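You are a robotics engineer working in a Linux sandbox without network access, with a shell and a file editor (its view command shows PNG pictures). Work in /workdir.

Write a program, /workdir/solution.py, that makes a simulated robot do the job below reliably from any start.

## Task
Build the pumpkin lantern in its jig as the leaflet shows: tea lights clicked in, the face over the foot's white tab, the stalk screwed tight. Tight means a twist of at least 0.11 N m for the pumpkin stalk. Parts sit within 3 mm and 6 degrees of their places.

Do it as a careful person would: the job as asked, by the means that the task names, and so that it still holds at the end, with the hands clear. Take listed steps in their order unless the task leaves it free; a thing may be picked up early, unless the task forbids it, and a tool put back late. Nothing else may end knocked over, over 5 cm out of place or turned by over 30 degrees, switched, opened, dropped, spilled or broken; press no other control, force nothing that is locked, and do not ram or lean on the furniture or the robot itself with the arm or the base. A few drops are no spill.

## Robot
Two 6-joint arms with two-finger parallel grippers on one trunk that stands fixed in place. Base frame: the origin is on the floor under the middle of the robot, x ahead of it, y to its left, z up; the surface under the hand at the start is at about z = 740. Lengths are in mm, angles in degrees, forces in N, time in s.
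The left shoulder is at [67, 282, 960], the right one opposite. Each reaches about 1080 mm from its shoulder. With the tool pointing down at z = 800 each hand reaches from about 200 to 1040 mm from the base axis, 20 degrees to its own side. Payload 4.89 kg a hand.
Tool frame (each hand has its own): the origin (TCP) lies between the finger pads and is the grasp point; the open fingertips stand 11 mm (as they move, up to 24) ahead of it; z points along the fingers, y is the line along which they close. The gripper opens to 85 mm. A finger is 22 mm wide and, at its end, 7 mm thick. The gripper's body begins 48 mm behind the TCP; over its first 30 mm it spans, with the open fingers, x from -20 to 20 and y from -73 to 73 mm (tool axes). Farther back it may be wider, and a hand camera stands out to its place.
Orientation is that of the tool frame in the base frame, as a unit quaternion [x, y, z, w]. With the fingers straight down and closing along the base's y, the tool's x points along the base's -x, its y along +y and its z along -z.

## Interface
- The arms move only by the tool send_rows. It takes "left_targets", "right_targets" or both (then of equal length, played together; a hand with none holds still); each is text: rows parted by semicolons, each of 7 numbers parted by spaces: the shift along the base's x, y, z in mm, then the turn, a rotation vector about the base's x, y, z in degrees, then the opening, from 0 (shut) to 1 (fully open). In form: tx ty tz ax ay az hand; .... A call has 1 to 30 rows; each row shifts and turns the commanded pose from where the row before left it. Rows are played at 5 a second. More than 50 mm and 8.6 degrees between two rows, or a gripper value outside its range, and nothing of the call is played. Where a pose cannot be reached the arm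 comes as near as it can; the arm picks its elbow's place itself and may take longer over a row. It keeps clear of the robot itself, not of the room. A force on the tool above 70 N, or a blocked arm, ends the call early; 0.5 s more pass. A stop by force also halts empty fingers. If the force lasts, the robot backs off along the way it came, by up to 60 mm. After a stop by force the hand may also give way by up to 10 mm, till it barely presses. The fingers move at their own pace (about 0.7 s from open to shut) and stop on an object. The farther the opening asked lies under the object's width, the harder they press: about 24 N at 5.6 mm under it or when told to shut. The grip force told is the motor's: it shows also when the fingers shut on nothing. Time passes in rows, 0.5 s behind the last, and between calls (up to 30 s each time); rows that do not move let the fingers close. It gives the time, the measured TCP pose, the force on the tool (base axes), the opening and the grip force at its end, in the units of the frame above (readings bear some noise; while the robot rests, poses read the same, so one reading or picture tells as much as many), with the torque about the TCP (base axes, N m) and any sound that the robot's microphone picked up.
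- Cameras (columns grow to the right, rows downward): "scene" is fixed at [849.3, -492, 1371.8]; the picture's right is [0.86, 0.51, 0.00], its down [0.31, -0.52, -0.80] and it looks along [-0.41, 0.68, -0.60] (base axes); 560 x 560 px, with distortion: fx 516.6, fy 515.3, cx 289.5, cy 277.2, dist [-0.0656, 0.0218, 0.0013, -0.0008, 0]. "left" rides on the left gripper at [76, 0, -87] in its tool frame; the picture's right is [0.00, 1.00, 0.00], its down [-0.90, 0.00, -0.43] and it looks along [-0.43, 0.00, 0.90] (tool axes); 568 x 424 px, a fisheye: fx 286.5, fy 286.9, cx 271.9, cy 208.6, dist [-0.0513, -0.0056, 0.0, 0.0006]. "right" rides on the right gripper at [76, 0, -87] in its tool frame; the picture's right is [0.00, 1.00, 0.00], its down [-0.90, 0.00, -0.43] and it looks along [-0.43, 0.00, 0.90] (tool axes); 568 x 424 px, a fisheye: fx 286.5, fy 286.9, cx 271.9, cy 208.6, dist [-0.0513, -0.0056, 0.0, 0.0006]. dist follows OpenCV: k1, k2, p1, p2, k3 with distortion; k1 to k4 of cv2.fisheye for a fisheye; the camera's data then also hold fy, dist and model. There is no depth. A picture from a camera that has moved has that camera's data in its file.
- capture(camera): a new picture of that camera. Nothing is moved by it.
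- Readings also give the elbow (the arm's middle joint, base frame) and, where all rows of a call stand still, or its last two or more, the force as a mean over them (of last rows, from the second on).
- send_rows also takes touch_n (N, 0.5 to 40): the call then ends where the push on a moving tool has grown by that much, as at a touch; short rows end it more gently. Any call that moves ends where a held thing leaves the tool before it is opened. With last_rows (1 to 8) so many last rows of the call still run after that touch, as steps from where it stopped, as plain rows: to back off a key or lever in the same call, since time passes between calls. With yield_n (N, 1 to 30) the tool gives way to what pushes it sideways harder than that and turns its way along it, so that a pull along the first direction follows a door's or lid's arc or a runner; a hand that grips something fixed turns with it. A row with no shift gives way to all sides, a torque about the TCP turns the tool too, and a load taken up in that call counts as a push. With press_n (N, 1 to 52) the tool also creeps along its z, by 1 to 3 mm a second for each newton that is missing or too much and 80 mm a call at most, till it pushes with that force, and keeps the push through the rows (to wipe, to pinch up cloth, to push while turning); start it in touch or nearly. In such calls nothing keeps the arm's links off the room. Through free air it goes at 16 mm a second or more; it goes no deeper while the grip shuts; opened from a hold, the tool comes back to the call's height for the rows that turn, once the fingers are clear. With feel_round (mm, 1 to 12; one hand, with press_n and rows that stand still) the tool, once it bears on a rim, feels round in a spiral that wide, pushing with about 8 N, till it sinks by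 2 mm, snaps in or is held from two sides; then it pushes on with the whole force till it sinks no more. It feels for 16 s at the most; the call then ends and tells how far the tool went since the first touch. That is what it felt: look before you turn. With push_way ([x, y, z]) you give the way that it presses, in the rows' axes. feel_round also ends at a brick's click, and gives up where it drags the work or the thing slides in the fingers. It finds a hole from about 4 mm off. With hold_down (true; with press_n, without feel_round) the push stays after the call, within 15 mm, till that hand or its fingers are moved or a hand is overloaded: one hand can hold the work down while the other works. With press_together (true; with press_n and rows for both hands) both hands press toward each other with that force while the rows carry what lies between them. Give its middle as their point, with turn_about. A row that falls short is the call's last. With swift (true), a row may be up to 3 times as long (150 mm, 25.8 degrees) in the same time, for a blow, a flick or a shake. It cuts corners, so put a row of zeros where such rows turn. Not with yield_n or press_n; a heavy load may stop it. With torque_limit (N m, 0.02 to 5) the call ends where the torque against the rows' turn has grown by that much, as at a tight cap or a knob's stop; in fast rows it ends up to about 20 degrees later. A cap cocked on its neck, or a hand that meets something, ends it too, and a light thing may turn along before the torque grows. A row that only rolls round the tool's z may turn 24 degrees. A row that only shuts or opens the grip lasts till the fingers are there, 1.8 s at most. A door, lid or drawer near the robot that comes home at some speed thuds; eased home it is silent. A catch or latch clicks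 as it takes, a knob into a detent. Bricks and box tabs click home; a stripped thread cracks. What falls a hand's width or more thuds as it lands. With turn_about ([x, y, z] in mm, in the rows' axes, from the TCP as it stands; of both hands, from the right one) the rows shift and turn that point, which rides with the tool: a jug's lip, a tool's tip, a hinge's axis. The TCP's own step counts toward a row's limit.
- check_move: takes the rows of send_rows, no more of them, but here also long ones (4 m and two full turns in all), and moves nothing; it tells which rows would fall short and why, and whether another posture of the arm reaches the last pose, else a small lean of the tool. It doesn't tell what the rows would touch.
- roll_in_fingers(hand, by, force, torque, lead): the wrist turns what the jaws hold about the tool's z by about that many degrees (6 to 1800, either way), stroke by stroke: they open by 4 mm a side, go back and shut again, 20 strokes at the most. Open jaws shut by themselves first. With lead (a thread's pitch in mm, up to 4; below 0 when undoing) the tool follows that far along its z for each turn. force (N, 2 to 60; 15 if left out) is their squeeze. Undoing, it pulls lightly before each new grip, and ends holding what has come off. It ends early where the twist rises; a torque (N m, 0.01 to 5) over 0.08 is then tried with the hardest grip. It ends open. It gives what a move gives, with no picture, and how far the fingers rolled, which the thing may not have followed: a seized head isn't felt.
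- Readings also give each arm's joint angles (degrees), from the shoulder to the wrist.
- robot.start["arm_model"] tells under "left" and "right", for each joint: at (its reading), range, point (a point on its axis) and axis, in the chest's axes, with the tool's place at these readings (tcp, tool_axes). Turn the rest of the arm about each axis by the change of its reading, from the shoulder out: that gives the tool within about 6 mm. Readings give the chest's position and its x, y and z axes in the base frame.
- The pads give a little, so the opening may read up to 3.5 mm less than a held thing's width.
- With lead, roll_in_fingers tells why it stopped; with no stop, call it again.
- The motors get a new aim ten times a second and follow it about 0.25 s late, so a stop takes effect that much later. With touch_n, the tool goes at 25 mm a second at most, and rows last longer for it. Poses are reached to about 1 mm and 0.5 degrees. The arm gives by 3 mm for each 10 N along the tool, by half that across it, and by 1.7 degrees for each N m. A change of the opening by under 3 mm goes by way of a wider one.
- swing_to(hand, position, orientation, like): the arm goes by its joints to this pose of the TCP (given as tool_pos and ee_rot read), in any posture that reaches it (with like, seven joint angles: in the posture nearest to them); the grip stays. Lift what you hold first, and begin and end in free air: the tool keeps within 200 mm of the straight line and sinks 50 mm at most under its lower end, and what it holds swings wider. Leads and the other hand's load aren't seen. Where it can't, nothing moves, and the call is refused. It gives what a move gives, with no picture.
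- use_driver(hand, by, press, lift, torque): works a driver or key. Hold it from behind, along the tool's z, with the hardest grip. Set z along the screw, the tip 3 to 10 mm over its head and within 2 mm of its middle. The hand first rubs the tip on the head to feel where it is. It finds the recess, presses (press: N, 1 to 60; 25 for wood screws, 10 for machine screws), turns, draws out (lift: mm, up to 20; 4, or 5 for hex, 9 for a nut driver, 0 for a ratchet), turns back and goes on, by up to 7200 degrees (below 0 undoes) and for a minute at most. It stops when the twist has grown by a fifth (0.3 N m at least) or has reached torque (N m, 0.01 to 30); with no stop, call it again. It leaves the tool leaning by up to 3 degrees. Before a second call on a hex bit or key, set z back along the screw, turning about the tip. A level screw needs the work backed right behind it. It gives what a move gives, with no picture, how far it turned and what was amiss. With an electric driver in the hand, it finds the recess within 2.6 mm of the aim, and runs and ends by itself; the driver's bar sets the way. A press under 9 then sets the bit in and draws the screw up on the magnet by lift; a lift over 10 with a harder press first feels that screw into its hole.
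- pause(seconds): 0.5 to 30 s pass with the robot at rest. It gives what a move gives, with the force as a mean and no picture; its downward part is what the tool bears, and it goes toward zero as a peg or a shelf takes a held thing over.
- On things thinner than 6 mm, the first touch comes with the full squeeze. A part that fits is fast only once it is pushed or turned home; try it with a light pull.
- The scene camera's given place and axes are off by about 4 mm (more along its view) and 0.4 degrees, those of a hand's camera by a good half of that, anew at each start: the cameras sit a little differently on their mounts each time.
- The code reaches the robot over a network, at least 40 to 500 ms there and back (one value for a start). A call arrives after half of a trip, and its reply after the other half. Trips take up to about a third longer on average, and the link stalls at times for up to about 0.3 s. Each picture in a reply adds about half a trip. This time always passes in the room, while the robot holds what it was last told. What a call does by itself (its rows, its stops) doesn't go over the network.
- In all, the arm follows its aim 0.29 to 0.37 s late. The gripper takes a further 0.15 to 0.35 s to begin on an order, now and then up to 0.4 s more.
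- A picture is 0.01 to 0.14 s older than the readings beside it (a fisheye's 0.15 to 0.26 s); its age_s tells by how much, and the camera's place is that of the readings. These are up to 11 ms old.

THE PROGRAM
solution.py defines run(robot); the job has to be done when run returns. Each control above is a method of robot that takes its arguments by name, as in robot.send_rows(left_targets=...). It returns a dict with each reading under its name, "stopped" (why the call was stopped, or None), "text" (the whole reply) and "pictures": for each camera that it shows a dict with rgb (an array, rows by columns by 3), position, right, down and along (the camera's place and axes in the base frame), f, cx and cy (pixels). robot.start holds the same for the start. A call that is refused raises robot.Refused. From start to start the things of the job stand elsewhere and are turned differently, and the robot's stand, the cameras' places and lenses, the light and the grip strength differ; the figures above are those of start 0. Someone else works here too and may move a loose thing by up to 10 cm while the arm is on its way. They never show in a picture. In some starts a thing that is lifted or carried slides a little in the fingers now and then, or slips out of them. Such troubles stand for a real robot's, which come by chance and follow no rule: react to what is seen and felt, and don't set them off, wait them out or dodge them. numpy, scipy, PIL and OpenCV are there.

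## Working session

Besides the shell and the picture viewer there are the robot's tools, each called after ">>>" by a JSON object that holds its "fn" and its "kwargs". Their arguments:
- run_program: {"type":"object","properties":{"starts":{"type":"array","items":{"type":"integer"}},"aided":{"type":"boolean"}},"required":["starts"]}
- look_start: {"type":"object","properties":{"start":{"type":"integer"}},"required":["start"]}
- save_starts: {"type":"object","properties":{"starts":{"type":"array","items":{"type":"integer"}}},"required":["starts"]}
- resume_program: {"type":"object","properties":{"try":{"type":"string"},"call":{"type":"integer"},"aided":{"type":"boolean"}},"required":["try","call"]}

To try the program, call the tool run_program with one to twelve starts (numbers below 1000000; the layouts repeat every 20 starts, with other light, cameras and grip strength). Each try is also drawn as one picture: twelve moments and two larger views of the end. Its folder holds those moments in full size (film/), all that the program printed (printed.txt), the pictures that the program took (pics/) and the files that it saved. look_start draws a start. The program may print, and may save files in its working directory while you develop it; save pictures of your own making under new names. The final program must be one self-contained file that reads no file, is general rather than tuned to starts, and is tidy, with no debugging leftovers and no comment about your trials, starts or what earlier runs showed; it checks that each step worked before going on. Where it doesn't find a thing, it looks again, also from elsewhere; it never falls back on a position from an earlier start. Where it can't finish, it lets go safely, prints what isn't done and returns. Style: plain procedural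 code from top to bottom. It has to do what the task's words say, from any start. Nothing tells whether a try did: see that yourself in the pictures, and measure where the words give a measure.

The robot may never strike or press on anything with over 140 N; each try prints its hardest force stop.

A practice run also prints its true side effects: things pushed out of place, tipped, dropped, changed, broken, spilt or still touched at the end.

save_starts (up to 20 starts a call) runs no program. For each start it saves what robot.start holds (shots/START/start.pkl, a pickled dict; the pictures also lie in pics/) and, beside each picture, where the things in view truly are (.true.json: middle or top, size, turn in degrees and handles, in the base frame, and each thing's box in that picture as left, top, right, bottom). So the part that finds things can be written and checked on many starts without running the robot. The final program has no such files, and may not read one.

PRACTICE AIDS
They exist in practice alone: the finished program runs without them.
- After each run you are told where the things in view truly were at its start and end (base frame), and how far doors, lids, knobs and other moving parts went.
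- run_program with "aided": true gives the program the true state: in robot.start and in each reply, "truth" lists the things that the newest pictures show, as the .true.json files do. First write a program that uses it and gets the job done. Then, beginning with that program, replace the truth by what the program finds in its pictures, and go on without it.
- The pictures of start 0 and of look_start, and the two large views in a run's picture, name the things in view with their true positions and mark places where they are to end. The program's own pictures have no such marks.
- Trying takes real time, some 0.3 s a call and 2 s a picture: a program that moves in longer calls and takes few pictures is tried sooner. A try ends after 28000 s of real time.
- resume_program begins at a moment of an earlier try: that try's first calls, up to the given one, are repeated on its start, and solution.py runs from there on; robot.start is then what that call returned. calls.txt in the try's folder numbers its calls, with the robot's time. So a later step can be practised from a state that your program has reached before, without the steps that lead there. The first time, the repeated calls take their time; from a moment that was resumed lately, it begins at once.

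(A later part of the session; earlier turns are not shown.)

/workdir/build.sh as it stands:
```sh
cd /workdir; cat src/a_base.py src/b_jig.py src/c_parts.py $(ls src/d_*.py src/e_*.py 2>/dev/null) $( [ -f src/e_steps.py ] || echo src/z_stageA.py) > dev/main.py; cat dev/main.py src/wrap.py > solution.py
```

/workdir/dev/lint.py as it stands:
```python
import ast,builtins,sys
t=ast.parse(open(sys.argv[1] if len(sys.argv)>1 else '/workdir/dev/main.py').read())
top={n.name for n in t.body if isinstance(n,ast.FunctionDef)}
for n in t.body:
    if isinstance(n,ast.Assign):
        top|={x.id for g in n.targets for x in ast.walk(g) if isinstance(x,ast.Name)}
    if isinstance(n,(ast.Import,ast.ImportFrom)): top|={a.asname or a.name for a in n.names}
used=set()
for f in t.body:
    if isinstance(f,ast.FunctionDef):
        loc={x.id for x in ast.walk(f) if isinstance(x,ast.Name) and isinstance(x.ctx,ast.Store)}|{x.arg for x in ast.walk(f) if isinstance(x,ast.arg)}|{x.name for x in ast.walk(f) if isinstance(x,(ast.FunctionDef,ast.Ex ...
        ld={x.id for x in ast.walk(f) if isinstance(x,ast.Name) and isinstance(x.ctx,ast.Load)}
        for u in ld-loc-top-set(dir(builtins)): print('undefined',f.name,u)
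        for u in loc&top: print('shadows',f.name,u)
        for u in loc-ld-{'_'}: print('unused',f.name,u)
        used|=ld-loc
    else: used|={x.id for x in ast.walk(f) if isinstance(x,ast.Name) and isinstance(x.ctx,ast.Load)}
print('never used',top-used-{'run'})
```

>>> {"fn": "run_program", "kwargs": {"starts": [216,219,220,221,222,223,224,225,226,227,228,229], "aided": false}}

```text
start 216: the program ran to its end; ended at 677 s after 291 calls; force stops 0; side effects: none; picture: runs/037_start216/film.png
truly, at the start (base frame, mm): pumpkin shell middle [422.0, 172.0, 786.0], turned -154.0 degrees; pumpkin lid middle [434.0, -66.0, 748.0], turned -142.0 degrees; leaf collar middle [861.0, 5.0, 744.0], turned 37.0 degrees; tea light middle [755.0, -196.0, 759.0], turned 38.0 degrees; tea light middle [548.0, -82.0, 759.0], turned -9.0 degrees; pumpkin stalk middle [648.0, -46.0, 756.0], turned -172.0 degrees; ball of twine middle [521.0, 317.0, 776.0], turned -23.0 degrees; ghost middle [813.0, -304.0, 778.0], turned -45.0 degrees; lantern foot middle [588.0, 72.0, 811.0], turned -45.0 degrees; house side middle [866.0, -251.0, 779.0], turned -45.0 degrees; slotted block middle [866.0, -251.0, 748.0], turned -45.0 degrees; door gable middle [919.0, -198.0, 811.0], turned -45.0 degrees; house roof middle [916.0, -477.0, 789.0], turned -45.0 degrees
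truly, at the end (base frame, mm): pumpkin shell middle [598.0, 81.0, 800.0], turned -44.0 degrees; pumpkin lid middle [597.0, 80.0, 848.0], turned -6.0 degrees; leaf collar middle [599.0, 82.0, 860.0], turned 28.0 degrees; tea light middle [580.0, 99.0, 775.0], turned 73.0 degrees; tea light middle [615.0, 64.0, 775.0], turned -18.0 degrees; pumpkin stalk middle [598.0, 81.0, 881.0], turned -119.0 degrees; lantern foot middle [588.0, 72.0, 811.0], turned -45.0 degrees; ball of twine middle [521.0, 317.0, 776.0], turned -23.0 degrees
The lantern is built.
wall 1147 cpu 26 sim 677 calls 291 pics 49

start 219: the program ran to its end; ended at 623 s after 263 calls; force stops 0; side effects: none; picture: runs/037_start219/film.png
truly, at the start (base frame, mm): pumpkin shell middle [356.0, 211.0, 786.0], turned -86.0 degrees; pumpkin lid middle [341.0, -106.0, 748.0], turned -79.0 degrees; leaf collar middle [543.0, -183.0, 744.0], turned -48.0 degrees; tea light middle [440.0, -113.0, 759.0], turned 176.0 degrees; tea light middle [284.0, -6.0, 759.0], turned 124.0 degrees; pumpkin stalk middle [469.0, -239.0, 756.0], turned -146.0 degrees; ball of twine middle [599.0, 236.0, 776.0], turned -90.0 degrees; lantern foot middle [467.0, 35.0, 811.0], turned -90.0 degrees; leaflet middle [773.0, -37.0, 873.0], turned -91.0 degrees; door gable middle [510.0, -390.0, 811.0], turned -90.0 degrees; house side middle [435.0, -390.0, 779.0], turned -90.0 degrees; slotted block middle [435.0, -390.0, 748.0], turned -90.0 degrees; leaflet middle [749.0, -585.0, 873.0], turned -90.0 degrees
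truly, at the end (base frame, mm): pumpkin shell middle [480.0, 34.0, 800.0], turned -88.0 degrees; pumpkin lid middle [480.0, 35.0, 848.0], turned -99.0 degrees; leaf collar middle [483.0, 35.0, 860.0], turned -16.0 degrees; tea light middle [480.0, 10.0, 775.0], turned 39.0 degrees; tea light middle [480.0, 60.0, 775.0], turned 135.0 degrees; pumpkin stalk middle [480.0, 35.0, 881.0], turned -6.0 degrees; lantern foot middle [467.0, 35.0, 811.0], turned -89.0 degrees; ball of twine middle [599.0, 236.0, 776.0], turned -90.0 degrees; leaflet middle [773.0, -37.0, 873.0], turned -91.0 degrees
The lantern is built.
wall 1032 cpu 26 sim 623 calls 263 pics 43

start 220: the program ran to its end; ended at 707 s after 294 calls; force stops 0; side effects: none; picture: runs/037_start220/film.png
truly, at the start (base frame, mm): pumpkin shell middle [463.0, 272.0, 786.0], turned -10.0 degrees; pumpkin lid middle [428.0, 84.0, 748.0], turned 122.0 degrees; leaf collar middle [584.0, -50.0, 744.0], turned 114.0 degrees; tea light middle [662.0, -89.0, 759.0], turned -173.0 degrees; tea light middle [716.0, -33.0, 759.0], turned 58.0 degrees; pumpkin stalk middle [485.0, 3.0, 756.0], turned -135.0 degrees; ball of twine middle [522.0, 418.0, 776.0], turned -46.0 degrees; lantern foot middle [588.0, 143.0, 811.0], turned -45.0 degrees; leaflet middle [792.0, 275.0, 873.0], turned -49.0 degrees; ghost middle [813.0, -233.0, 778.0], turned -45.0 degrees; house side middle [866.0, -180.0, 779.0], turned -45.0 degrees
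truly, at the end (base frame, mm): pumpkin shell middle [597.0, 151.0, 800.0], turned -43.0 degrees; pumpkin lid middle [597.0, 152.0, 848.0], turned 114.0 degrees; leaf collar middle [594.0, 152.0, 860.0], turned 174.0 degrees; tea light middle [615.0, 135.0, 775.0], turned 114.0 degrees; tea light middle [580.0, 169.0, 775.0], turned 161.0 degrees; pumpkin stalk middle [598.0, 152.0, 881.0], turned -64.0 degrees; lantern foot middle [588.0, 143.0, 811.0], turned -44.0 degrees; leaflet middle [792.0, 275.0, 873.0], turned -49.0 degrees; ball of twine middle [522.0, 418.0, 776.0], turned -46.0 degrees
The lantern is built.
wall 1116 cpu 25 sim 707 calls 294 pics 49

start 221: the program ran to its end; ended at 605 s after 265 calls; force stops 0; side effects: none; picture: runs/037_start221/film.png
truly, at the start (base frame, mm): pumpkin shell middle [409.0, 108.0, 786.0], turned 122.0 degrees; pumpkin lid middle [478.0, -59.0, 748.0], turned -101.0 degrees; leaf collar middle [564.0, -105.0, 744.0], turned 42.0 degrees; tea light middle [608.0, -191.0, 759.0], turned 172.0 degrees; tea light middle [659.0, -116.0, 759.0], turned 86.0 degrees; pumpkin stalk middle [760.0, -270.0, 756.0], turned -14.0 degrees; ball of twine middle [554.0, 302.0, 776.0], turned -49.0 degrees; lantern foot middle [624.0, 37.0, 811.0], turned -45.0 degrees; leaflet middle [845.0, 187.0, 873.0], turned -40.0 degrees
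truly, at the end (base frame, mm): pumpkin shell middle [632.0, 45.0, 800.0], turned -46.0 degrees; pumpkin lid middle [632.0, 46.0, 848.0], turned -62.0 degrees; leaf collar middle [632.0, 49.0, 860.0], turned 100.0 degrees; tea light middle [651.0, 29.0, 775.0], turned 143.0 degrees; tea light middle [615.0, 63.0, 775.0], turned 92.0 degrees; pumpkin stalk middle [633.0, 46.0, 881.0], turned -149.0 degrees; lantern foot middle [624.0, 37.0, 811.0], turned -44.0 degrees; leaflet middle [845.0, 187.0, 873.0], turned -40.0 degrees; ball of twine middle [554.0, 302.0, 776.0], turned -49.0 degrees
The lantern is built.
wall 1019 cpu 25 sim 605 calls 265 pics 43

start 222: the program ran to its end; ended at 682 s after 290 calls; force stops 0; side effects: none; picture: runs/037_start222/film.png
truly, at the start (base frame, mm): pumpkin shell middle [366.0, 43.0, 786.0], turned -72.0 degrees; pumpkin lid middle [567.0, -155.0, 748.0], turned 82.0 degrees; leaf collar middle [690.0, -173.0, 744.0], turned 70.0 degrees; tea light middle [489.0, -114.0, 759.0], turned -129.0 degrees; tea light middle [760.0, -51.0, 759.0], turned 121.0 degrees; pumpkin stalk middle [649.0, -282.0, 756.0], turned 26.0 degrees; leaflet middle [840.0, 151.0, 873.0], turned -57.0 degrees; ball of twine middle [515.0, 236.0, 776.0], turned -42.0 degrees; ghost middle [813.0, -375.0, 778.0], turned -45.0 degrees; house side middle [866.0, -322.0, 779.0], turned -45.0 degrees; slotted block middle [866.0, -322.0, 748.0], turned -45.0 degrees; door gable middle [919.0, -269.0, 811.0], turned -45.0 degrees; lantern foot middle [588.0, 1.0, 811.0], turned -45.0 degrees; house roof middle [916.0, -548.0, 789.0], turned -45.0 degrees
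truly, at the end (base frame, mm): pumpkin shell middle [598.0, 10.0, 800.0], turned -47.0 degrees; pumpkin lid middle [598.0, 10.0, 848.0], turned 162.0 degrees; leaf collar middle [597.0, 13.0, 860.0], turned 100.0 degrees; tea light middle [615.0, -7.0, 775.0], turned 108.0 degrees; tea light middle [580.0, 28.0, 775.0], turned 91.0 degrees; pumpkin stalk middle [598.0, 11.0, 881.0], turned 105.0 degrees; leaflet middle [840.0, 151.0, 873.0], turned -57.0 degrees; lantern foot middle [588.0, 1.0, 811.0], turned -44.0 degrees; ball of twine middle [515.0, 236.0, 776.0], turned -42.0 degrees
The collar slipped out of the fingers. | The lantern is built.
wall 1137 cpu 25 sim 682 calls 290 pics 46

start 223: the program ran to its end; ended at 697 s after 317 calls; force stops 0; side effects: none; picture: runs/037_start223/film.png
truly, at the start (base frame, mm): pumpkin shell middle [520.0, 265.0, 786.0], turned -55.0 degrees; pumpkin lid middle [291.0, 24.0, 748.0], turned -103.0 degrees; leaf collar middle [497.0, -71.0, 744.0], turned -97.0 degrees; tea light middle [355.0, 141.0, 759.0], turned -40.0 degrees; tea light middle [503.0, -216.0, 759.0], turned -22.0 degrees; pumpkin stalk middle [425.0, -46.0, 756.0], turned -89.0 degrees; door gable middle [560.0, -340.0, 811.0], turned -90.0 degrees; leaflet middle [799.0, -535.0, 873.0], turned -90.0 degrees; ball of twine middle [649.0, 319.0, 776.0], turned -97.0 degrees; house side middle [485.0, -340.0, 779.0], turned -90.0 degrees; slotted block middle [485.0, -340.0, 748.0], turned -90.0 degrees; garden base middle [530.0, -535.0, 748.0], turned -90.0 degrees; lantern foot middle [517.0, 85.0, 811.0], turned -90.0 degrees; leaflet middle [844.0, 36.0, 873.0], turned -98.0 degrees; ghost middle [410.0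, -340.0, 778.0], turned -90.0 degrees
truly, at the end (base frame, mm): pumpkin shell middle [529.0, 84.0, 800.0], turned -90.0 degrees; pumpkin lid middle [530.0, 85.0, 848.0], turned 91.0 degrees; leaf collar middle [530.0, 82.0, 860.0], turned -89.0 degrees; tea light middle [530.0, 60.0, 775.0], turned 157.0 degrees; tea light middle [530.0, 110.0, 775.0], turned 33.0 degrees; pumpkin stalk middle [530.0, 85.0, 881.0], turned 59.0 degrees; lantern foot middle [517.0, 85.0, 811.0], turned -89.0 degrees; ball of twine middle [649.0, 319.0, 776.0], turned -97.0 degrees
The lantern is built.
wall 1234 cpu 25 sim 697 calls 317 pics 46

start 224: the program ran to its end; ended at 688 s after 285 calls; force stops 0; side effects: none; picture: runs/037_start224/film.png
truly, at the start (base frame, mm): pumpkin shell middle [499.0, 237.0, 786.0], turned -10.0 degrees; pumpkin lid middle [419.0, 102.0, 748.0], turned -25.0 degrees; leaf collar middle [792.0, 67.0, 744.0], turned -105.0 degrees; tea light middle [753.0, -156.0, 759.0], turned 17.0 degrees; tea light middle [781.0, -60.0, 759.0], turned -78.0 degrees; pumpkin stalk middle [547.0, 36.0, 756.0], turned -51.0 degrees; ball of twine middle [571.0, 369.0, 776.0], turned -46.0 degrees; lantern foot middle [624.0, 107.0, 811.0], turned -45.0 degrees; ghost middle [849.0, -269.0, 778.0], turned -45.0 degrees
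truly, at the end (base frame, mm): pumpkin shell middle [632.0, 116.0, 800.0], turned -44.0 degrees; pumpkin lid middle [633.0, 116.0, 848.0], turned -77.0 degrees; leaf collar middle [631.0, 116.0, 860.0], turned 171.0 degrees; tea light middle [651.0, 99.0, 775.0], turned -107.0 degrees; tea light middle [615.0, 134.0, 775.0], turned 21.0 degrees; pumpkin stalk middle [633.0, 117.0, 881.0], turned 66.0 degrees; lantern foot middle [624.0, 107.0, 811.0], turned -45.0 degrees; ball of twine middle [571.0, 369.0, 776.0], turned -46.0 degrees; leaflet middle [869.0, 273.0, 873.0], turned -51.0 degrees
The lantern is built.
wall 1105 cpu 26 sim 688 calls 285 pics 47

start 225: the program ran to its end; ended at 994 s after 383 calls; force stops 0; side effects: none; picture: runs/037_start225/film.png
truly, at the start (base frame, mm): pumpkin shell middle [540.0, -30.0, 786.0], turned 130.0 degrees; pumpkin lid middle [374.0, 182.0, 748.0], turned 49.0 degrees; leaf collar middle [800.0, -113.0, 744.0], turned 153.0 degrees; tea light middle [504.0, 183.0, 759.0], turned -153.0 degrees; tea light middle [707.0, -39.0, 759.0], turned -141.0 degrees; pumpkin stalk middle [795.0, 105.0, 756.0], turned 86.0 degrees; ball of twine middle [529.0, 327.0, 776.0], turned -56.0 degrees; lantern foot middle [624.0, 107.0, 811.0], turned -45.0 degrees; ghost middle [849.0, -269.0, 778.0], turned -45.0 degrees; leaflet middle [905.0, 272.0, 873.0], turned -53.0 degrees
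truly, at the end (base frame, mm): pumpkin shell middle [633.0, 116.0, 800.0], turned -45.0 degrees; pumpkin lid middle [633.0, 116.0, 848.0], turned -80.0 degrees; leaf collar middle [634.0, 114.0, 860.0], turned -45.0 degrees; tea light middle [650.0, 99.0, 775.0], turned 79.0 degrees; tea light middle [615.0, 134.0, 775.0], turned -97.0 degrees; pumpkin stalk middle [633.0, 117.0, 881.0], turned 155.0 degrees; lantern foot middle [624.0, 108.0, 811.0], turned -45.0 degrees; ball of twine middle [529.0, 327.0, 776.0], turned -56.0 degrees
The shell slipped out of the fingers. | The shell is not where it was; looking around. | The collar slipped out of the fingers. | The collar is not where it was; looking around. | The collar slipped out of the fingers. | The lantern is built.
wall 1424 cpu 31 sim 994 calls 383 pics 70

start 226: the program ran to its end; ended at 704 s after 283 calls; force stops 0; side effects: none; picture: runs/037_start226/film.png
truly, at the start (base frame, mm): pumpkin shell middle [437.0, 180.0, 786.0], turned -46.0 degrees; pumpkin lid middle [321.0, 60.0, 748.0], turned -1.0 degrees; leaf collar middle [614.0, -74.0, 744.0], turned -10.0 degrees; tea light middle [460.0, -18.0, 759.0], turned 17.0 degrees; tea light middle [520.0, -115.0, 759.0], turned -96.0 degrees; pumpkin stalk middle [735.0, -67.0, 756.0], turned 96.0 degrees; ball of twine middle [532.0, 344.0, 776.0], turned -54.0 degrees; lantern foot middle [588.0, 72.0, 811.0], turned -45.0 degrees; ghost middle [813.0, -304.0, 778.0], turned -45.0 degrees; house side middle [866.0, -251.0, 779.0], turned -45.0 degrees; slotted block middle [866.0, -251.0, 748.0], turned -45.0 degrees; door gable middle [919.0, -198.0, 811.0], turned -45.0 degrees; leaflet middle [830.0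, 214.0, 873.0], turned -27.0 degrees
truly, at the end (base frame, mm): pumpkin shell middle [597.0, 80.0, 800.0], turned -44.0 degrees; pumpkin lid middle [597.0, 81.0, 848.0], turned -150.0 degrees; leaf collar middle [596.0, 79.0, 860.0], turned -117.0 degrees; tea light middle [615.0, 64.0, 775.0], turned -84.0 degrees; tea light middle [580.0, 99.0, 775.0], turned 68.0 degrees; pumpkin stalk middle [598.0, 82.0, 881.0], turned -128.0 degrees; lantern foot middle [588.0, 72.0, 811.0], turned -45.0 degrees; leaflet middle [830.0, 214.0, 873.0], turned -27.0 degrees; ball of twine middle [532.0, 344.0, 776.0], turned -54.0 degrees
The lantern is built.
wall 1099 cpu 25 sim 704 calls 283 pics 45

start 227: the program ran to its end; ended at 678 s after 283 calls; force stops 0; side effects: none; picture: runs/037_start227/film.png
truly, at the start (base frame, mm): pumpkin shell middle [463.0, 131.0, 786.0], turned -10.0 degrees; pumpkin lid middle [685.0, -121.0, 748.0], turned -7.0 degrees; leaf collar middle [758.0, 71.0, 744.0], turned 4.0 degrees; tea light middle [768.0, -160.0, 759.0], turned -113.0 degrees; tea light middle [609.0, -229.0, 759.0], turned 55.0 degrees; pumpkin stalk middle [812.0, -60.0, 756.0], turned 42.0 degrees; ball of twine middle [545.0, 246.0, 776.0], turned -81.0 degrees; lantern foot middle [588.0, 1.0, 811.0], turned -45.0 degrees; ghost middle [813.0, -375.0, 778.0], turned -45.0 degrees; house side middle [866.0, -322.0, 779.0], turned -45.0 degrees
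truly, at the end (base frame, mm): pumpkin shell middle [598.0, 10.0, 800.0], turned -44.0 degrees; pumpkin lid middle [597.0, 10.0, 848.0], turned -56.0 degrees; leaf collar middle [599.0, 8.0, 860.0], turned -44.0 degrees; tea light middle [580.0, 28.0, 775.0], turned -178.0 degrees; pumpkin stalk middle [597.0, 11.0, 881.0], turned 180.0 degrees; lantern foot middle [588.0, 1.0, 811.0], turned -45.0 degrees; ball of twine middle [545.0, 246.0, 776.0], turned -81.0 degrees
The lantern is built.
wall 1089 cpu 24 sim 678 calls 283 pics 43

start 228: the program ran to its end; ended at 874 s after 350 calls; force stops 0; side effects: none; picture: runs/037_start228/film.png
truly, at the start (base frame, mm): pumpkin shell middle [424.0, -120.0, 786.0], turned -88.0 degrees; pumpkin lid middle [272.0, -155.0, 748.0], turned 67.0 degrees; leaf collar middle [295.0, -286.0, 744.0], turned 77.0 degrees; tea light middle [324.0, -378.0, 759.0], turned 107.0 degrees; tea light middle [470.0, -538.0, 759.0], turned 83.0 degrees; pumpkin stalk middle [547.0, -477.0, 756.0], turned 131.0 degrees; ghost middle [360.0, -690.0, 778.0], turned -90.0 degrees; house side middle [435.0, -690.0, 779.0], turned -90.0 degrees; door gable middle [510.0, -690.0, 811.0], turned -90.0 degrees; ball of twine middle [626.0, -54.0, 776.0], turned -86.0 degrees; slotted block middle [435.0, -690.0, 748.0], turned -90.0 degrees; lantern foot middle [467.0, -265.0, 811.0], turned -90.0 degrees; ball of twine middle [665.0, 330.0, 1067.0], turned -130.0 degrees; house roof middle [310.0, -885.0, 789.0], turned -90.0 degrees
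truly, at the end (base frame, mm): pumpkin shell middle [480.0, -265.0, 800.0], turned -89.0 degrees; pumpkin lid middle [480.0, -264.0, 848.0], turned 108.0 degrees; leaf collar middle [483.0, -265.0, 860.0], turned -14.0 degrees; tea light middle [480.0, -290.0, 775.0], turned 76.0 degrees; tea light middle [480.0, -240.0, 775.0], turned 47.0 degrees; pumpkin stalk middle [480.0, -265.0, 881.0], turned -72.0 degrees; lantern foot middle [467.0, -265.0, 811.0], turned -90.0 degrees; leaflet middle [729.0, -352.0, 873.0], turned -85.0 degrees; ball of twine middle [626.0, -54.0, 776.0], turned -86.0 degrees
The tea light is not where it was; looking around. | The lid slipped out of the fingers. | The lid is not where it was; looking around. | The lantern is built.
wall 1308 cpu 30 sim 874 calls 350 pics 61

start 229: the program ran to its end; ended at 692 s after 305 calls; force stops 0; side effects: none; picture: runs/037_start229/film.png
truly, at the start (base frame, mm): pumpkin shell middle [428.0, 161.0, 786.0], turned -82.0 degrees; pumpkin lid middle [538.0, 59.0, 748.0], turned -128.0 degrees; leaf collar middle [859.0, -3.0, 744.0], turned -17.0 degrees; tea light middle [730.0, 0.0, 759.0], turned -53.0 degrees; tea light middle [671.0, -179.0, 759.0], turned 43.0 degrees; pumpkin stalk middle [587.0, -85.0, 756.0], turned -151.0 degrees; ball of twine middle [582.0, 347.0, 776.0], turned -53.0 degrees; lantern foot middle [659.0, 143.0, 811.0], turned -45.0 degrees; ghost middle [884.0, -233.0, 778.0], turned -45.0 degrees; ball of twine middle [378.0, 704.0, 1067.0], turned -85.0 degrees
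truly, at the end (base frame, mm): pumpkin shell middle [667.0, 152.0, 800.0], turned -46.0 degrees; pumpkin lid middle [668.0, 152.0, 848.0], turned -90.0 degrees; leaf collar middle [667.0, 150.0, 860.0], turned -117.0 degrees; tea light middle [651.0, 170.0, 775.0], turned -42.0 degrees; tea light middle [686.0, 135.0, 775.0], turned 126.0 degrees; pumpkin stalk middle [668.0, 152.0, 881.0], turned 57.0 degrees; lantern foot middle [659.0, 143.0, 811.0], turned -45.0 degrees; ball of twine middle [582.0, 347.0, 776.0], turned -53.0 degrees
The lantern is built.
wall 1096 cpu 25 sim 692 calls 305 pics 47
```

```bash
cd /workdir && cat final.sh && sh final.sh && wc -l solution.py && cmp solution.py dev/final_037.py; sed -n 1,420p solution.py
```

```text
cd /workdir; sh build.sh; grep -v '# DEV$' dev/main.py > solution.py; python3 dev/lint.py solution.py; grep -c DEV solution.py; wc -l solution.py
unused label_outline eye
unused pads_outline eye
unused shell_outline eye
unused collar_outline eye
never used set()
0
1323 solution.py
1323 solution.py
"""Builds the pumpkin lantern in its jig with the right arm and its hand camera.

Lengths are in mm and angles in degrees. A pose is a 4 x 4 matrix. A part's frame has its
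origin in the middle of the part's underside. The frames of the jig and of the foot have
theirs on the table under the post, with the white tab toward -y.
"""
import cv2
import numpy as np
from scipy import ndimage
from scipy.spatial.transform import Rotation

TABLE = 740.0
SURVEY_Z = 1050.0
TRAVEL_Z = 945.0
FULL_OPENING = 85.0
WRIST_OFFSET = 134.0
WRIST = np.array([0.0, 0.0, -242.0])
CAMERA_PLACE = np.array([76.0, 0.0, -87.0])
FINGERS_DOWN = np.diag([-1.0, 1.0, -1.0])
UP = np.array([0.0, 0.0, 1.0])
RACK_POST = np.array([-334.0, 135.0, 0.0])  # the upright of the rack beside the table, in the jig's frame
OUT_OF_REACH = "out of reach"

state = {}


# ---------------------------------------------------------------- poses

def turn(x=0.0, y=0.0, z=0.0):
    return cv2.Rodrigues(np.radians([float(x), float(y), float(z)]))[0]


def turn_vector(rotation):
    return Rotation.from_matrix(rotation).as_rotvec(degrees=True)


def make_pose(position=(0, 0, 0), rotation=np.eye(3)):
    pose = np.eye(4)
    pose[:3, :3], pose[:3, 3] = rotation, position
    return pose


def flat_pose(x, y, yaw=0.0, z=TABLE):
    return make_pose((x, y, z), turn(z=yaw))


def hand_pose(position, yaw, lean=0.0):
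    """At yaw 0 the camera is on the hand's -x side; a positive lean raises the camera."""
    return make_pose(position, turn(z=yaw) @ turn(y=lean) @ FINGERS_DOWN)


def shifted(pose, shift):
    return make_pose(pose[:3, 3] + shift, pose[:3, :3])


def at_height(pose, z):
    return shifted(pose, (z - pose[2, 3]) * UP)


def carried(pose, points):
    return np.asarray(points, float) @ pose[:3, :3].T + pose[:3, 3]


def inverse(pose):
    return make_pose(-pose[:3, 3] @ pose[:3, :3], pose[:3, :3].T)


def yaw_of(pose):
    return np.degrees(np.arctan2(-pose[0, 1], pose[1, 1]))


def bearing(vector):
    return np.degrees(np.arctan2(vector[1], vector[0]))


def heading(angle):
    angle = np.radians(angle)
    return np.stack([np.cos(angle), np.sin(angle), 0 * angle], -1)


def wrapped(angle, period=360.0):
    return (angle + period / 2) % period - period / 2


def apart(a, b):
    """The level distance between two poses."""
    return np.linalg.norm(a[:2, 3] - b[:2, 3])


# ---------------------------------------------------------------- the arm

def tool(hand="right"):
    reading = state["reading"]
    return make_pose(reading[hand + "_tool_pos"], Rotation.from_quat(reading[hand + "_ee_rot"]).as_matrix())


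def grip_width():
    return state["reading"]["right_gripper_width"]


def fingertip(width):
    """How far the fingertips stand ahead of the TCP at this opening."""
    return np.sqrt(57.0 ** 2 - (width / 2 - 6) ** 2) - 32.7


def shoulder(hand="right"):
    start = state["robot"].start
    return np.add(start["arm_model"][hand]["point"][0], start["chest position"])


def arm_posture(pose):
    """The right arm's base angle, wrist roll and stretch from shoulder to wrist for a tool pose."""
    wrist = carried(pose, WRIST) - shoulder()
    base = bearing(wrist) - np.degrees(np.arcsin(min(1.0, WRIST_OFFSET / np.hypot(*wrist[:2]))))
    side = heading(base + 90)
    link = np.cross(side, pose[:3, 2])
    link /= np.linalg.norm(link)
    across = np.cross(pose[:3, 2], link)
    roll = np.degrees(np.arctan2(np.cross(across, pose[:3, 1]) @ pose[:3, 2], across @ pose[:3, 1]))
    first_wrist = wrist + 100 * link - WRIST_OFFSET * side
    return base, roll, np.linalg.norm(first_wrist), first_wrist @ heading(base)


def clearance(pose):
    """How far the hand, its camera and the wrist stay outside the room kept round the tall obstacles."""
    corners = carried(pose, [(0, -75, -60), (0, 75, -60), (98, 0, -100), WRIST])
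    girths = np.array([0, 0, 0, 50])
    return min((np.hypot(*(corners - place).T[:2]) - girths).min() - room for place, room in state["obstacles"])


def reachable(pose):
    _, roll, stretch, ahead = arm_posture(pose)
    return clearance(pose) > 0 and abs(roll) < 168 and 160 < stretch < 795 and ahead > 110


def play(rows, hand="right", **options):
    """Sends rows of shift and turn with the present opening. Returns why they ended early, or None."""
    opening = state["opening"] / FULL_OPENING if hand == "right" else 1.0
    for first in range(0, len(rows), 30):
        text = "; ".join(" ".join(f"{value:.3f}" for value in (*row, opening)) for row in rows[first:first + 30])
        state["reading"] = reading = state["robot"].send_rows(**{hand + "_targets": text}, **options)
        state["heard"] += str(reading.get("heard", ""))
        stopped = reading["stopped"] or (OUT_OF_REACH if OUT_OF_REACH in reading["text"] else None)
        if stopped:
            break
    state["aim"] = tool()[:3, 3]
    return stopped


def line_of_poses(start, goal, spin=0.0, step=40.0):
    """Poses a row apart along the straight line from start to goal, turning by spin about the upright."""
    shift = goal[:3, 3] - start[:3, 3]
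    rest = turn_vector(turn(z=-spin) @ goal[:3, :3] @ start[:3, :3].T)
    count = max(1, int(np.ceil(max(np.linalg.norm(shift) / step, np.hypot(abs(spin) + abs(rest[2]), np.hypot(*rest[:2])) / 8))))
    return [make_pose(start[:3, 3] + share * shift, turn(z=spin * share) @ turn(*rest * share) @ start[:3, :3])
            for share in np.linspace(0, 1, count + 1)]


def rows_along(poses):
    return [[*(after - before)[:3, 3], *turn_vector(after[:3, :3] @ before[:3, :3].T)] for before, after in zip(poses, poses[1:])]


def wrist_spin(start, goal):
    """The turn about the upright from start to goal, the way round that the right wrist allows."""
    before, after = arm_posture(start), arm_posture(goal)
    spin = (after[0] - after[1]) - (before[0] - before[1])
    return spin + wrapped(yaw_of(goal) - yaw_of(start) - spin)


def move(*goals, step=40.0, **options):
    """Moves the right hand through the poses. Returns why it ended early, or None."""
    start = tool()
    start[:3, 3] += 0.35 * (state["aim"] - start[:3, 3])
    rows = []
    for before, after in zip((start, *goals), goals):
        rows += rows_along(line_of_poses(before, after, wrist_spin(before, after), step))
    stopped = play(rows + [[0.0] * 6], **options)
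    if not stopped:
        state["aim"] = goals[-1][:3, 3]
    return stopped


def settle(goal, within=0.3):
    """Moves to the pose and corrects what the arm is off by."""
    for _ in range(5):
        if move(goal):
            return False
        if apart(tool(), goal) < within and abs(tool()[2, 3] - goal[2, 3]) < 1:
            break
    return True


def above(pose, z=TRAVEL_Z):
    return at_height(pose, max(z, pose[2, 3]))


def rise():
    if tool()[2, 3] < TRAVEL_Z - 5 and move(above(tool())):
        raise RuntimeError("the hand could not draw back")


def at_easy_reach(pose):
    """The pose drawn in or pushed out along the arm to where the hand can turn freely."""
    base, _, _, ahead = arm_posture(pose)
    return shifted(pose, (400 - ahead) * heading(base))


def cross_over(goal, z=TRAVEL_Z, step=40.0):
    """Goes up to that height and across to the pose or over it. Returns why it ended early, or None."""
    start, goal = above(tool(), z), above(goal, z)
    direct = all(reachable(pose) for pose in line_of_poses(start, goal, wrist_spin(start, goal))[1:])
    stopped = move(start, goal, step=step) if direct else OUT_OF_REACH
    if stopped == OUT_OF_REACH:
        start = above(tool(), z)
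        stopped = move(start, at_easy_reach(start), at_easy_reach(goal), goal, step=step)
    return stopped


def travel(goal):
    if cross_over(goal):
        raise RuntimeError("the arm was stopped on its way")


def set_opening(width):
    state["opening"] = width
    play([[0.0] * 6] * 2)


def left_arm_frame(hand):
    """The frame at the left shoulder whose x runs along the forearm; the hand is off to its right."""
    offset = hand[:3, 3] - shoulder("left")
    direction = bearing(offset) + np.degrees(np.arcsin(WRIST_OFFSET / np.hypot(*offset[:2])))
    return make_pose(shoulder("left"), turn(z=direction))


def way_to_park(start, post, room):
    """Poses that take the left hand that far from the rack's upright, back along its arm and up.

    None if the arm reaches round the upright's far side: then it is behind the work, and can stay.
    """
    frame = left_arm_frame(start)
    ahead, aside, _ = (post - start[:3, 3]) @ frame[:3, :3]
    if ahead > -60:
        gap = np.array([abs(ahead), aside, 0])
        clear = shifted(start, frame[:3, :3] @ gap * min(0, 1 - room / np.linalg.norm(gap)))
    elif aside > WRIST_OFFSET:
        swing = np.degrees(min(0, aside - WRIST_OFFSET - room) / apart(frame, make_pose(post)))
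        clear = make_pose(frame[:3, 3] + turn(z=swing) @ (start[:3, 3] - frame[:3, 3]), start[:3, :3])
    else:
        return None
    back = make_pose(carried(left_arm_frame(clear), (260, -WRIST_OFFSET, 0)), start[:3, :3])
    return [start, clear, at_height(back, max(start[2, 3], 1120.0)), at_height(back, 1400.0)]


def park_left_arm(jig):
    """Takes the left arm out of the right arm's way, with more room if it touches something."""
    post = carried(jig, RACK_POST)
    state["obstacles"] = [(post, 60)]
    for room in (140, 170, 200):
        way = way_to_park(tool("left"), post, room)
        if way is None:
            state["obstacles"].append((tool("left")[:3, 3], 130))
            return
        rows = [row for pair in zip(way, way[1:]) for row in rows_along(line_of_poses(*pair, step=20))]
        if not play(rows + [[0.0] * 6], hand="left", touch_n=10) and tool("left")[2, 3] > 1380:
            return
    raise RuntimeError("the left arm could not be parked")


# ---------------------------------------------------------------- pictures

def make_view(picture):
    view = dict(picture, rgb=picture["rgb"].astype(np.float32))
    view["pose"] = make_pose(picture["position"], np.transpose([picture["right"], picture["down"], picture["along"]]))
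    rows, columns = np.indices(view["rgb"].shape[:2])
    view["valid"] = np.ones(rows.shape, np.uint8)
    if view["model"] == "fisheye":
        view["valid"][np.hypot(columns - view["cx"], rows - view["cy"]) > 285] = 0
    view["valid"][[0, -1]] = view["valid"][:, [0, -1]] = 0
    return view


def hide(view, corners):
    """Masks out what a convex body with these corners covers."""
    cv2.fillConvexPoly(view["valid"], cv2.convexHull(np.round(project(view, corners)).astype(np.int32)), 0)


def hand_view(picture, hand="right"):
    """A hand camera's picture with the calibrated camera pose and the fingers masked out."""
    view = make_view(picture)
    view["tool"] = tool(hand)
    view["pose"][:3, 3] = carried(view["tool"], CAMERA_PLACE)
    view["mounted"] = view["pose"]
    view["pose"] = view["mounted"] @ state["mount"]
    width = state["reading"][hand + "_gripper_width"]
    half, tip = width / 2, fingertip(width)
    pad = [(half - 0.5, tip + 0.5), (half + 8, tip + 0.5), (half + 15, tip - 14), (half + 15, tip - 42), (half - 0.5, tip - 42)]
    link = [(half + 8, tip - 28), (half + 24, tip - 36), (half + 28, tip - 44), (70, -62), (5, -60), (half - 2, tip - 42)]
    for block, depth in ((pad, 12), (link, 14)):
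        for side in (-1, 1):
            hide(view, carried(view["tool"], [(x, side * y, z) for y, z in block for x in (-depth, depth)]))
    view["valid"][368:] = 0
    return view


def look():
    return hand_view(state["robot"].capture(camera="right")["pictures"]["right"])


def look_from(position, yaw):
    """Takes a picture with the camera as near to that position as the arm gets at about that yaw."""
    if state["opening"] != FULL_OPENING:
        rise()
        state["opening"] = FULL_OPENING
    base = shoulder()
    for inward in range(0, 400, 20):
        for change in (0, 20, -20, 45, -45):
            for sign in (1, -1):
                pose = hand_pose(position + sign * inward * heading(bearing(base - position)), yaw + change, 12.0)
                pose = shifted(pose, -pose[:3, :3] @ CAMERA_PLACE)
                pose[2, 3] = position[2]
                if reachable(pose):
                    travel(pose)
                    play([[0.0] * 6])
                    return look()
    raise RuntimeError("no viewpoint is within reach")


def lens(view, points):
    """The pixels of points that are given in the camera's axes."""
    x, y, z = points[..., 0], points[..., 1], points[..., 2]
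    k = view["dist"]
    if view["model"] == "fisheye":
        radius = np.maximum(np.hypot(x, y), 1e-9)
        angle = np.arctan2(radius, z)
        scale = angle * np.polyval([k[3], k[2], k[1], k[0], 1], angle ** 2) / radius
        u, v = x * scale, y * scale
    else:
        x, y = np.clip(x / np.maximum(z, 1), -2, 2), np.clip(y / np.maximum(z, 1), -2, 2)
        square = x * x + y * y
        scale = np.polyval([k[4], k[1], k[0], 1], square)
        u = x * scale + 2 * k[2] * x * y + k[3] * (square + 2 * x * x)
        v = y * scale + 2 * k[3] * x * y + k[2] * (square + 2 * y * y)
    return np.stack([view["f"] * u + view["cx"], view["fy"] * v + view["cy"]], -1)


def project(view, points):
    return lens(view, carried(inverse(view["pose"]), points))


def sample(image, pixels):
    """The image's values at a two-dimensional array of pixels; zero outside it."""
    return cv2.remap(image, pixels.astype(np.float32), None, cv2.INTER_LINEAR)


def grid(xs, ys, z=0.0):
    x, y = np.meshgrid(xs, ys)
    return np.stack([x, y, np.full(x.shape, z)], -1)


# ---------------------------------------------------------------- fitting outlines to pictures
# An outline has one row a point: its place, its tangent (anticlockwise round the thing, as the
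# camera sees it) and the colour that grows outward across the edge, or zeros for any change.

RED, BLUE = np.eye(3)[[0, 2]]
WHITE = np.ones(3) / np.sqrt(3)
ANY = np.zeros(3)


def line(start, end, colour, spacing=2.0):
    start, end = np.array(start, float), np.array(end, float)
    length = np.linalg.norm(end - start)
    count = max(1, int(length / spacing))
    points = start + np.outer((np.arange(count) + 0.5) / count, end - start)
    return np.hstack([points, np.tile([*(end - start) / length, *colour], (count, 1))])


def arc(radius, z, colour, middle=0.0, span=180.0, centre=(0, 0), spacing=2.0):
    count = max(3, int(np.radians(2 * span) * radius / spacing))
    angles = middle + span * ((2 * np.arange(count) + 1) / count - 1)
    return np.hstack([radius * heading(angles) + [*centre, z], heading(angles + 90), np.tile(colour, (count, 1))])


def flanks(radius, low, high, colour, eye):
    """The two sides of an upright cylinder as seen from the eye."""
    spread = np.degrees(np.arccos(min(1.0, radius / np.hypot(*eye[:2]))))
    right, left = radius * heading(bearing(eye) + spread), radius * heading(bearing(eye) - spread)
    sides = np.vstack([line(right + low * UP, right + high * UP, colour), line(left + high * UP, left + low * UP, colour)])
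    return sides if np.hypot(*eye[:2]) > radius + 0.15 * eye[2] else sides[:0]


def turned_outline(outline, yaw):
    return np.hstack([outline[:, :3] @ turn(z=yaw).T, outline[:, 3:6] @ turn(z=yaw).T, outline[:, 6:]])


def find_edges(view, to_camera, outline, reach):
    """Searches across the outline for edges; gives the pixels, normals, offsets and which were seen."""
    pixels = lens(view, carried(to_camera, outline[:, :3]))
    along = lens(view, carried(to_camera, outline[:, :3] + 0.1 * outline[:, 3:6])) - pixels
    along /= np.linalg.norm(along, axis=1, keepdims=True) + 1e-9
    normals = along[:, ::-1] * [-1, 1]
    steps = np.arange(-reach - 2, reach + 2.1, 0.5)
    across = pixels[:, None] + steps[None, :, None] * normals[:, None]
    strips = sum(sample(view["rgb"], across + side * along[:, None]) for side in (-1, 0, 1)) / 3
    slopes = 2 * ndimage.gaussian_filter1d(strips, 1.5, axis=1, order=1)
    strength = np.where(outline[:, 6:].any(1)[:, None], np.einsum("nsc,nc->ns", slopes, outline[:, 6:]),
                        np.linalg.norm(slopes, axis=2))
    peaks = (strength >= np.roll(strength, 1, 1)) & (strength >= np.roll(strength, -1, 1)) & (abs(steps) <= reach)
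    best = np.argmax(np.where(peaks, strength, 0) / (1 + (steps / reach) ** 2), axis=1).clip(1, len(steps) - 2)
    index = np.arange(len(best))
    before, top, after = strength[index, best - 1], strength[index, best], strength[index, best + 1]
    offsets = steps[best] + 0.25 * (before - after) / np.minimum(before - 2 * top + after, -1e-6)
    in_view = sample(view["valid"], across)[:, abs(steps) <= 2].all(1)
    return pixels, normals, np.where(peaks[index, best] & (top > 2.5), offsets, 1e3), in_view


def fit_outlines(sightings, start, spread, reaches=(5, 3, 2, 2)):
    """Fits numbers so that outlines lie on the pictures' edges.

    A sighting is a view, a function from the eye's place to an outline, and a function from the
```

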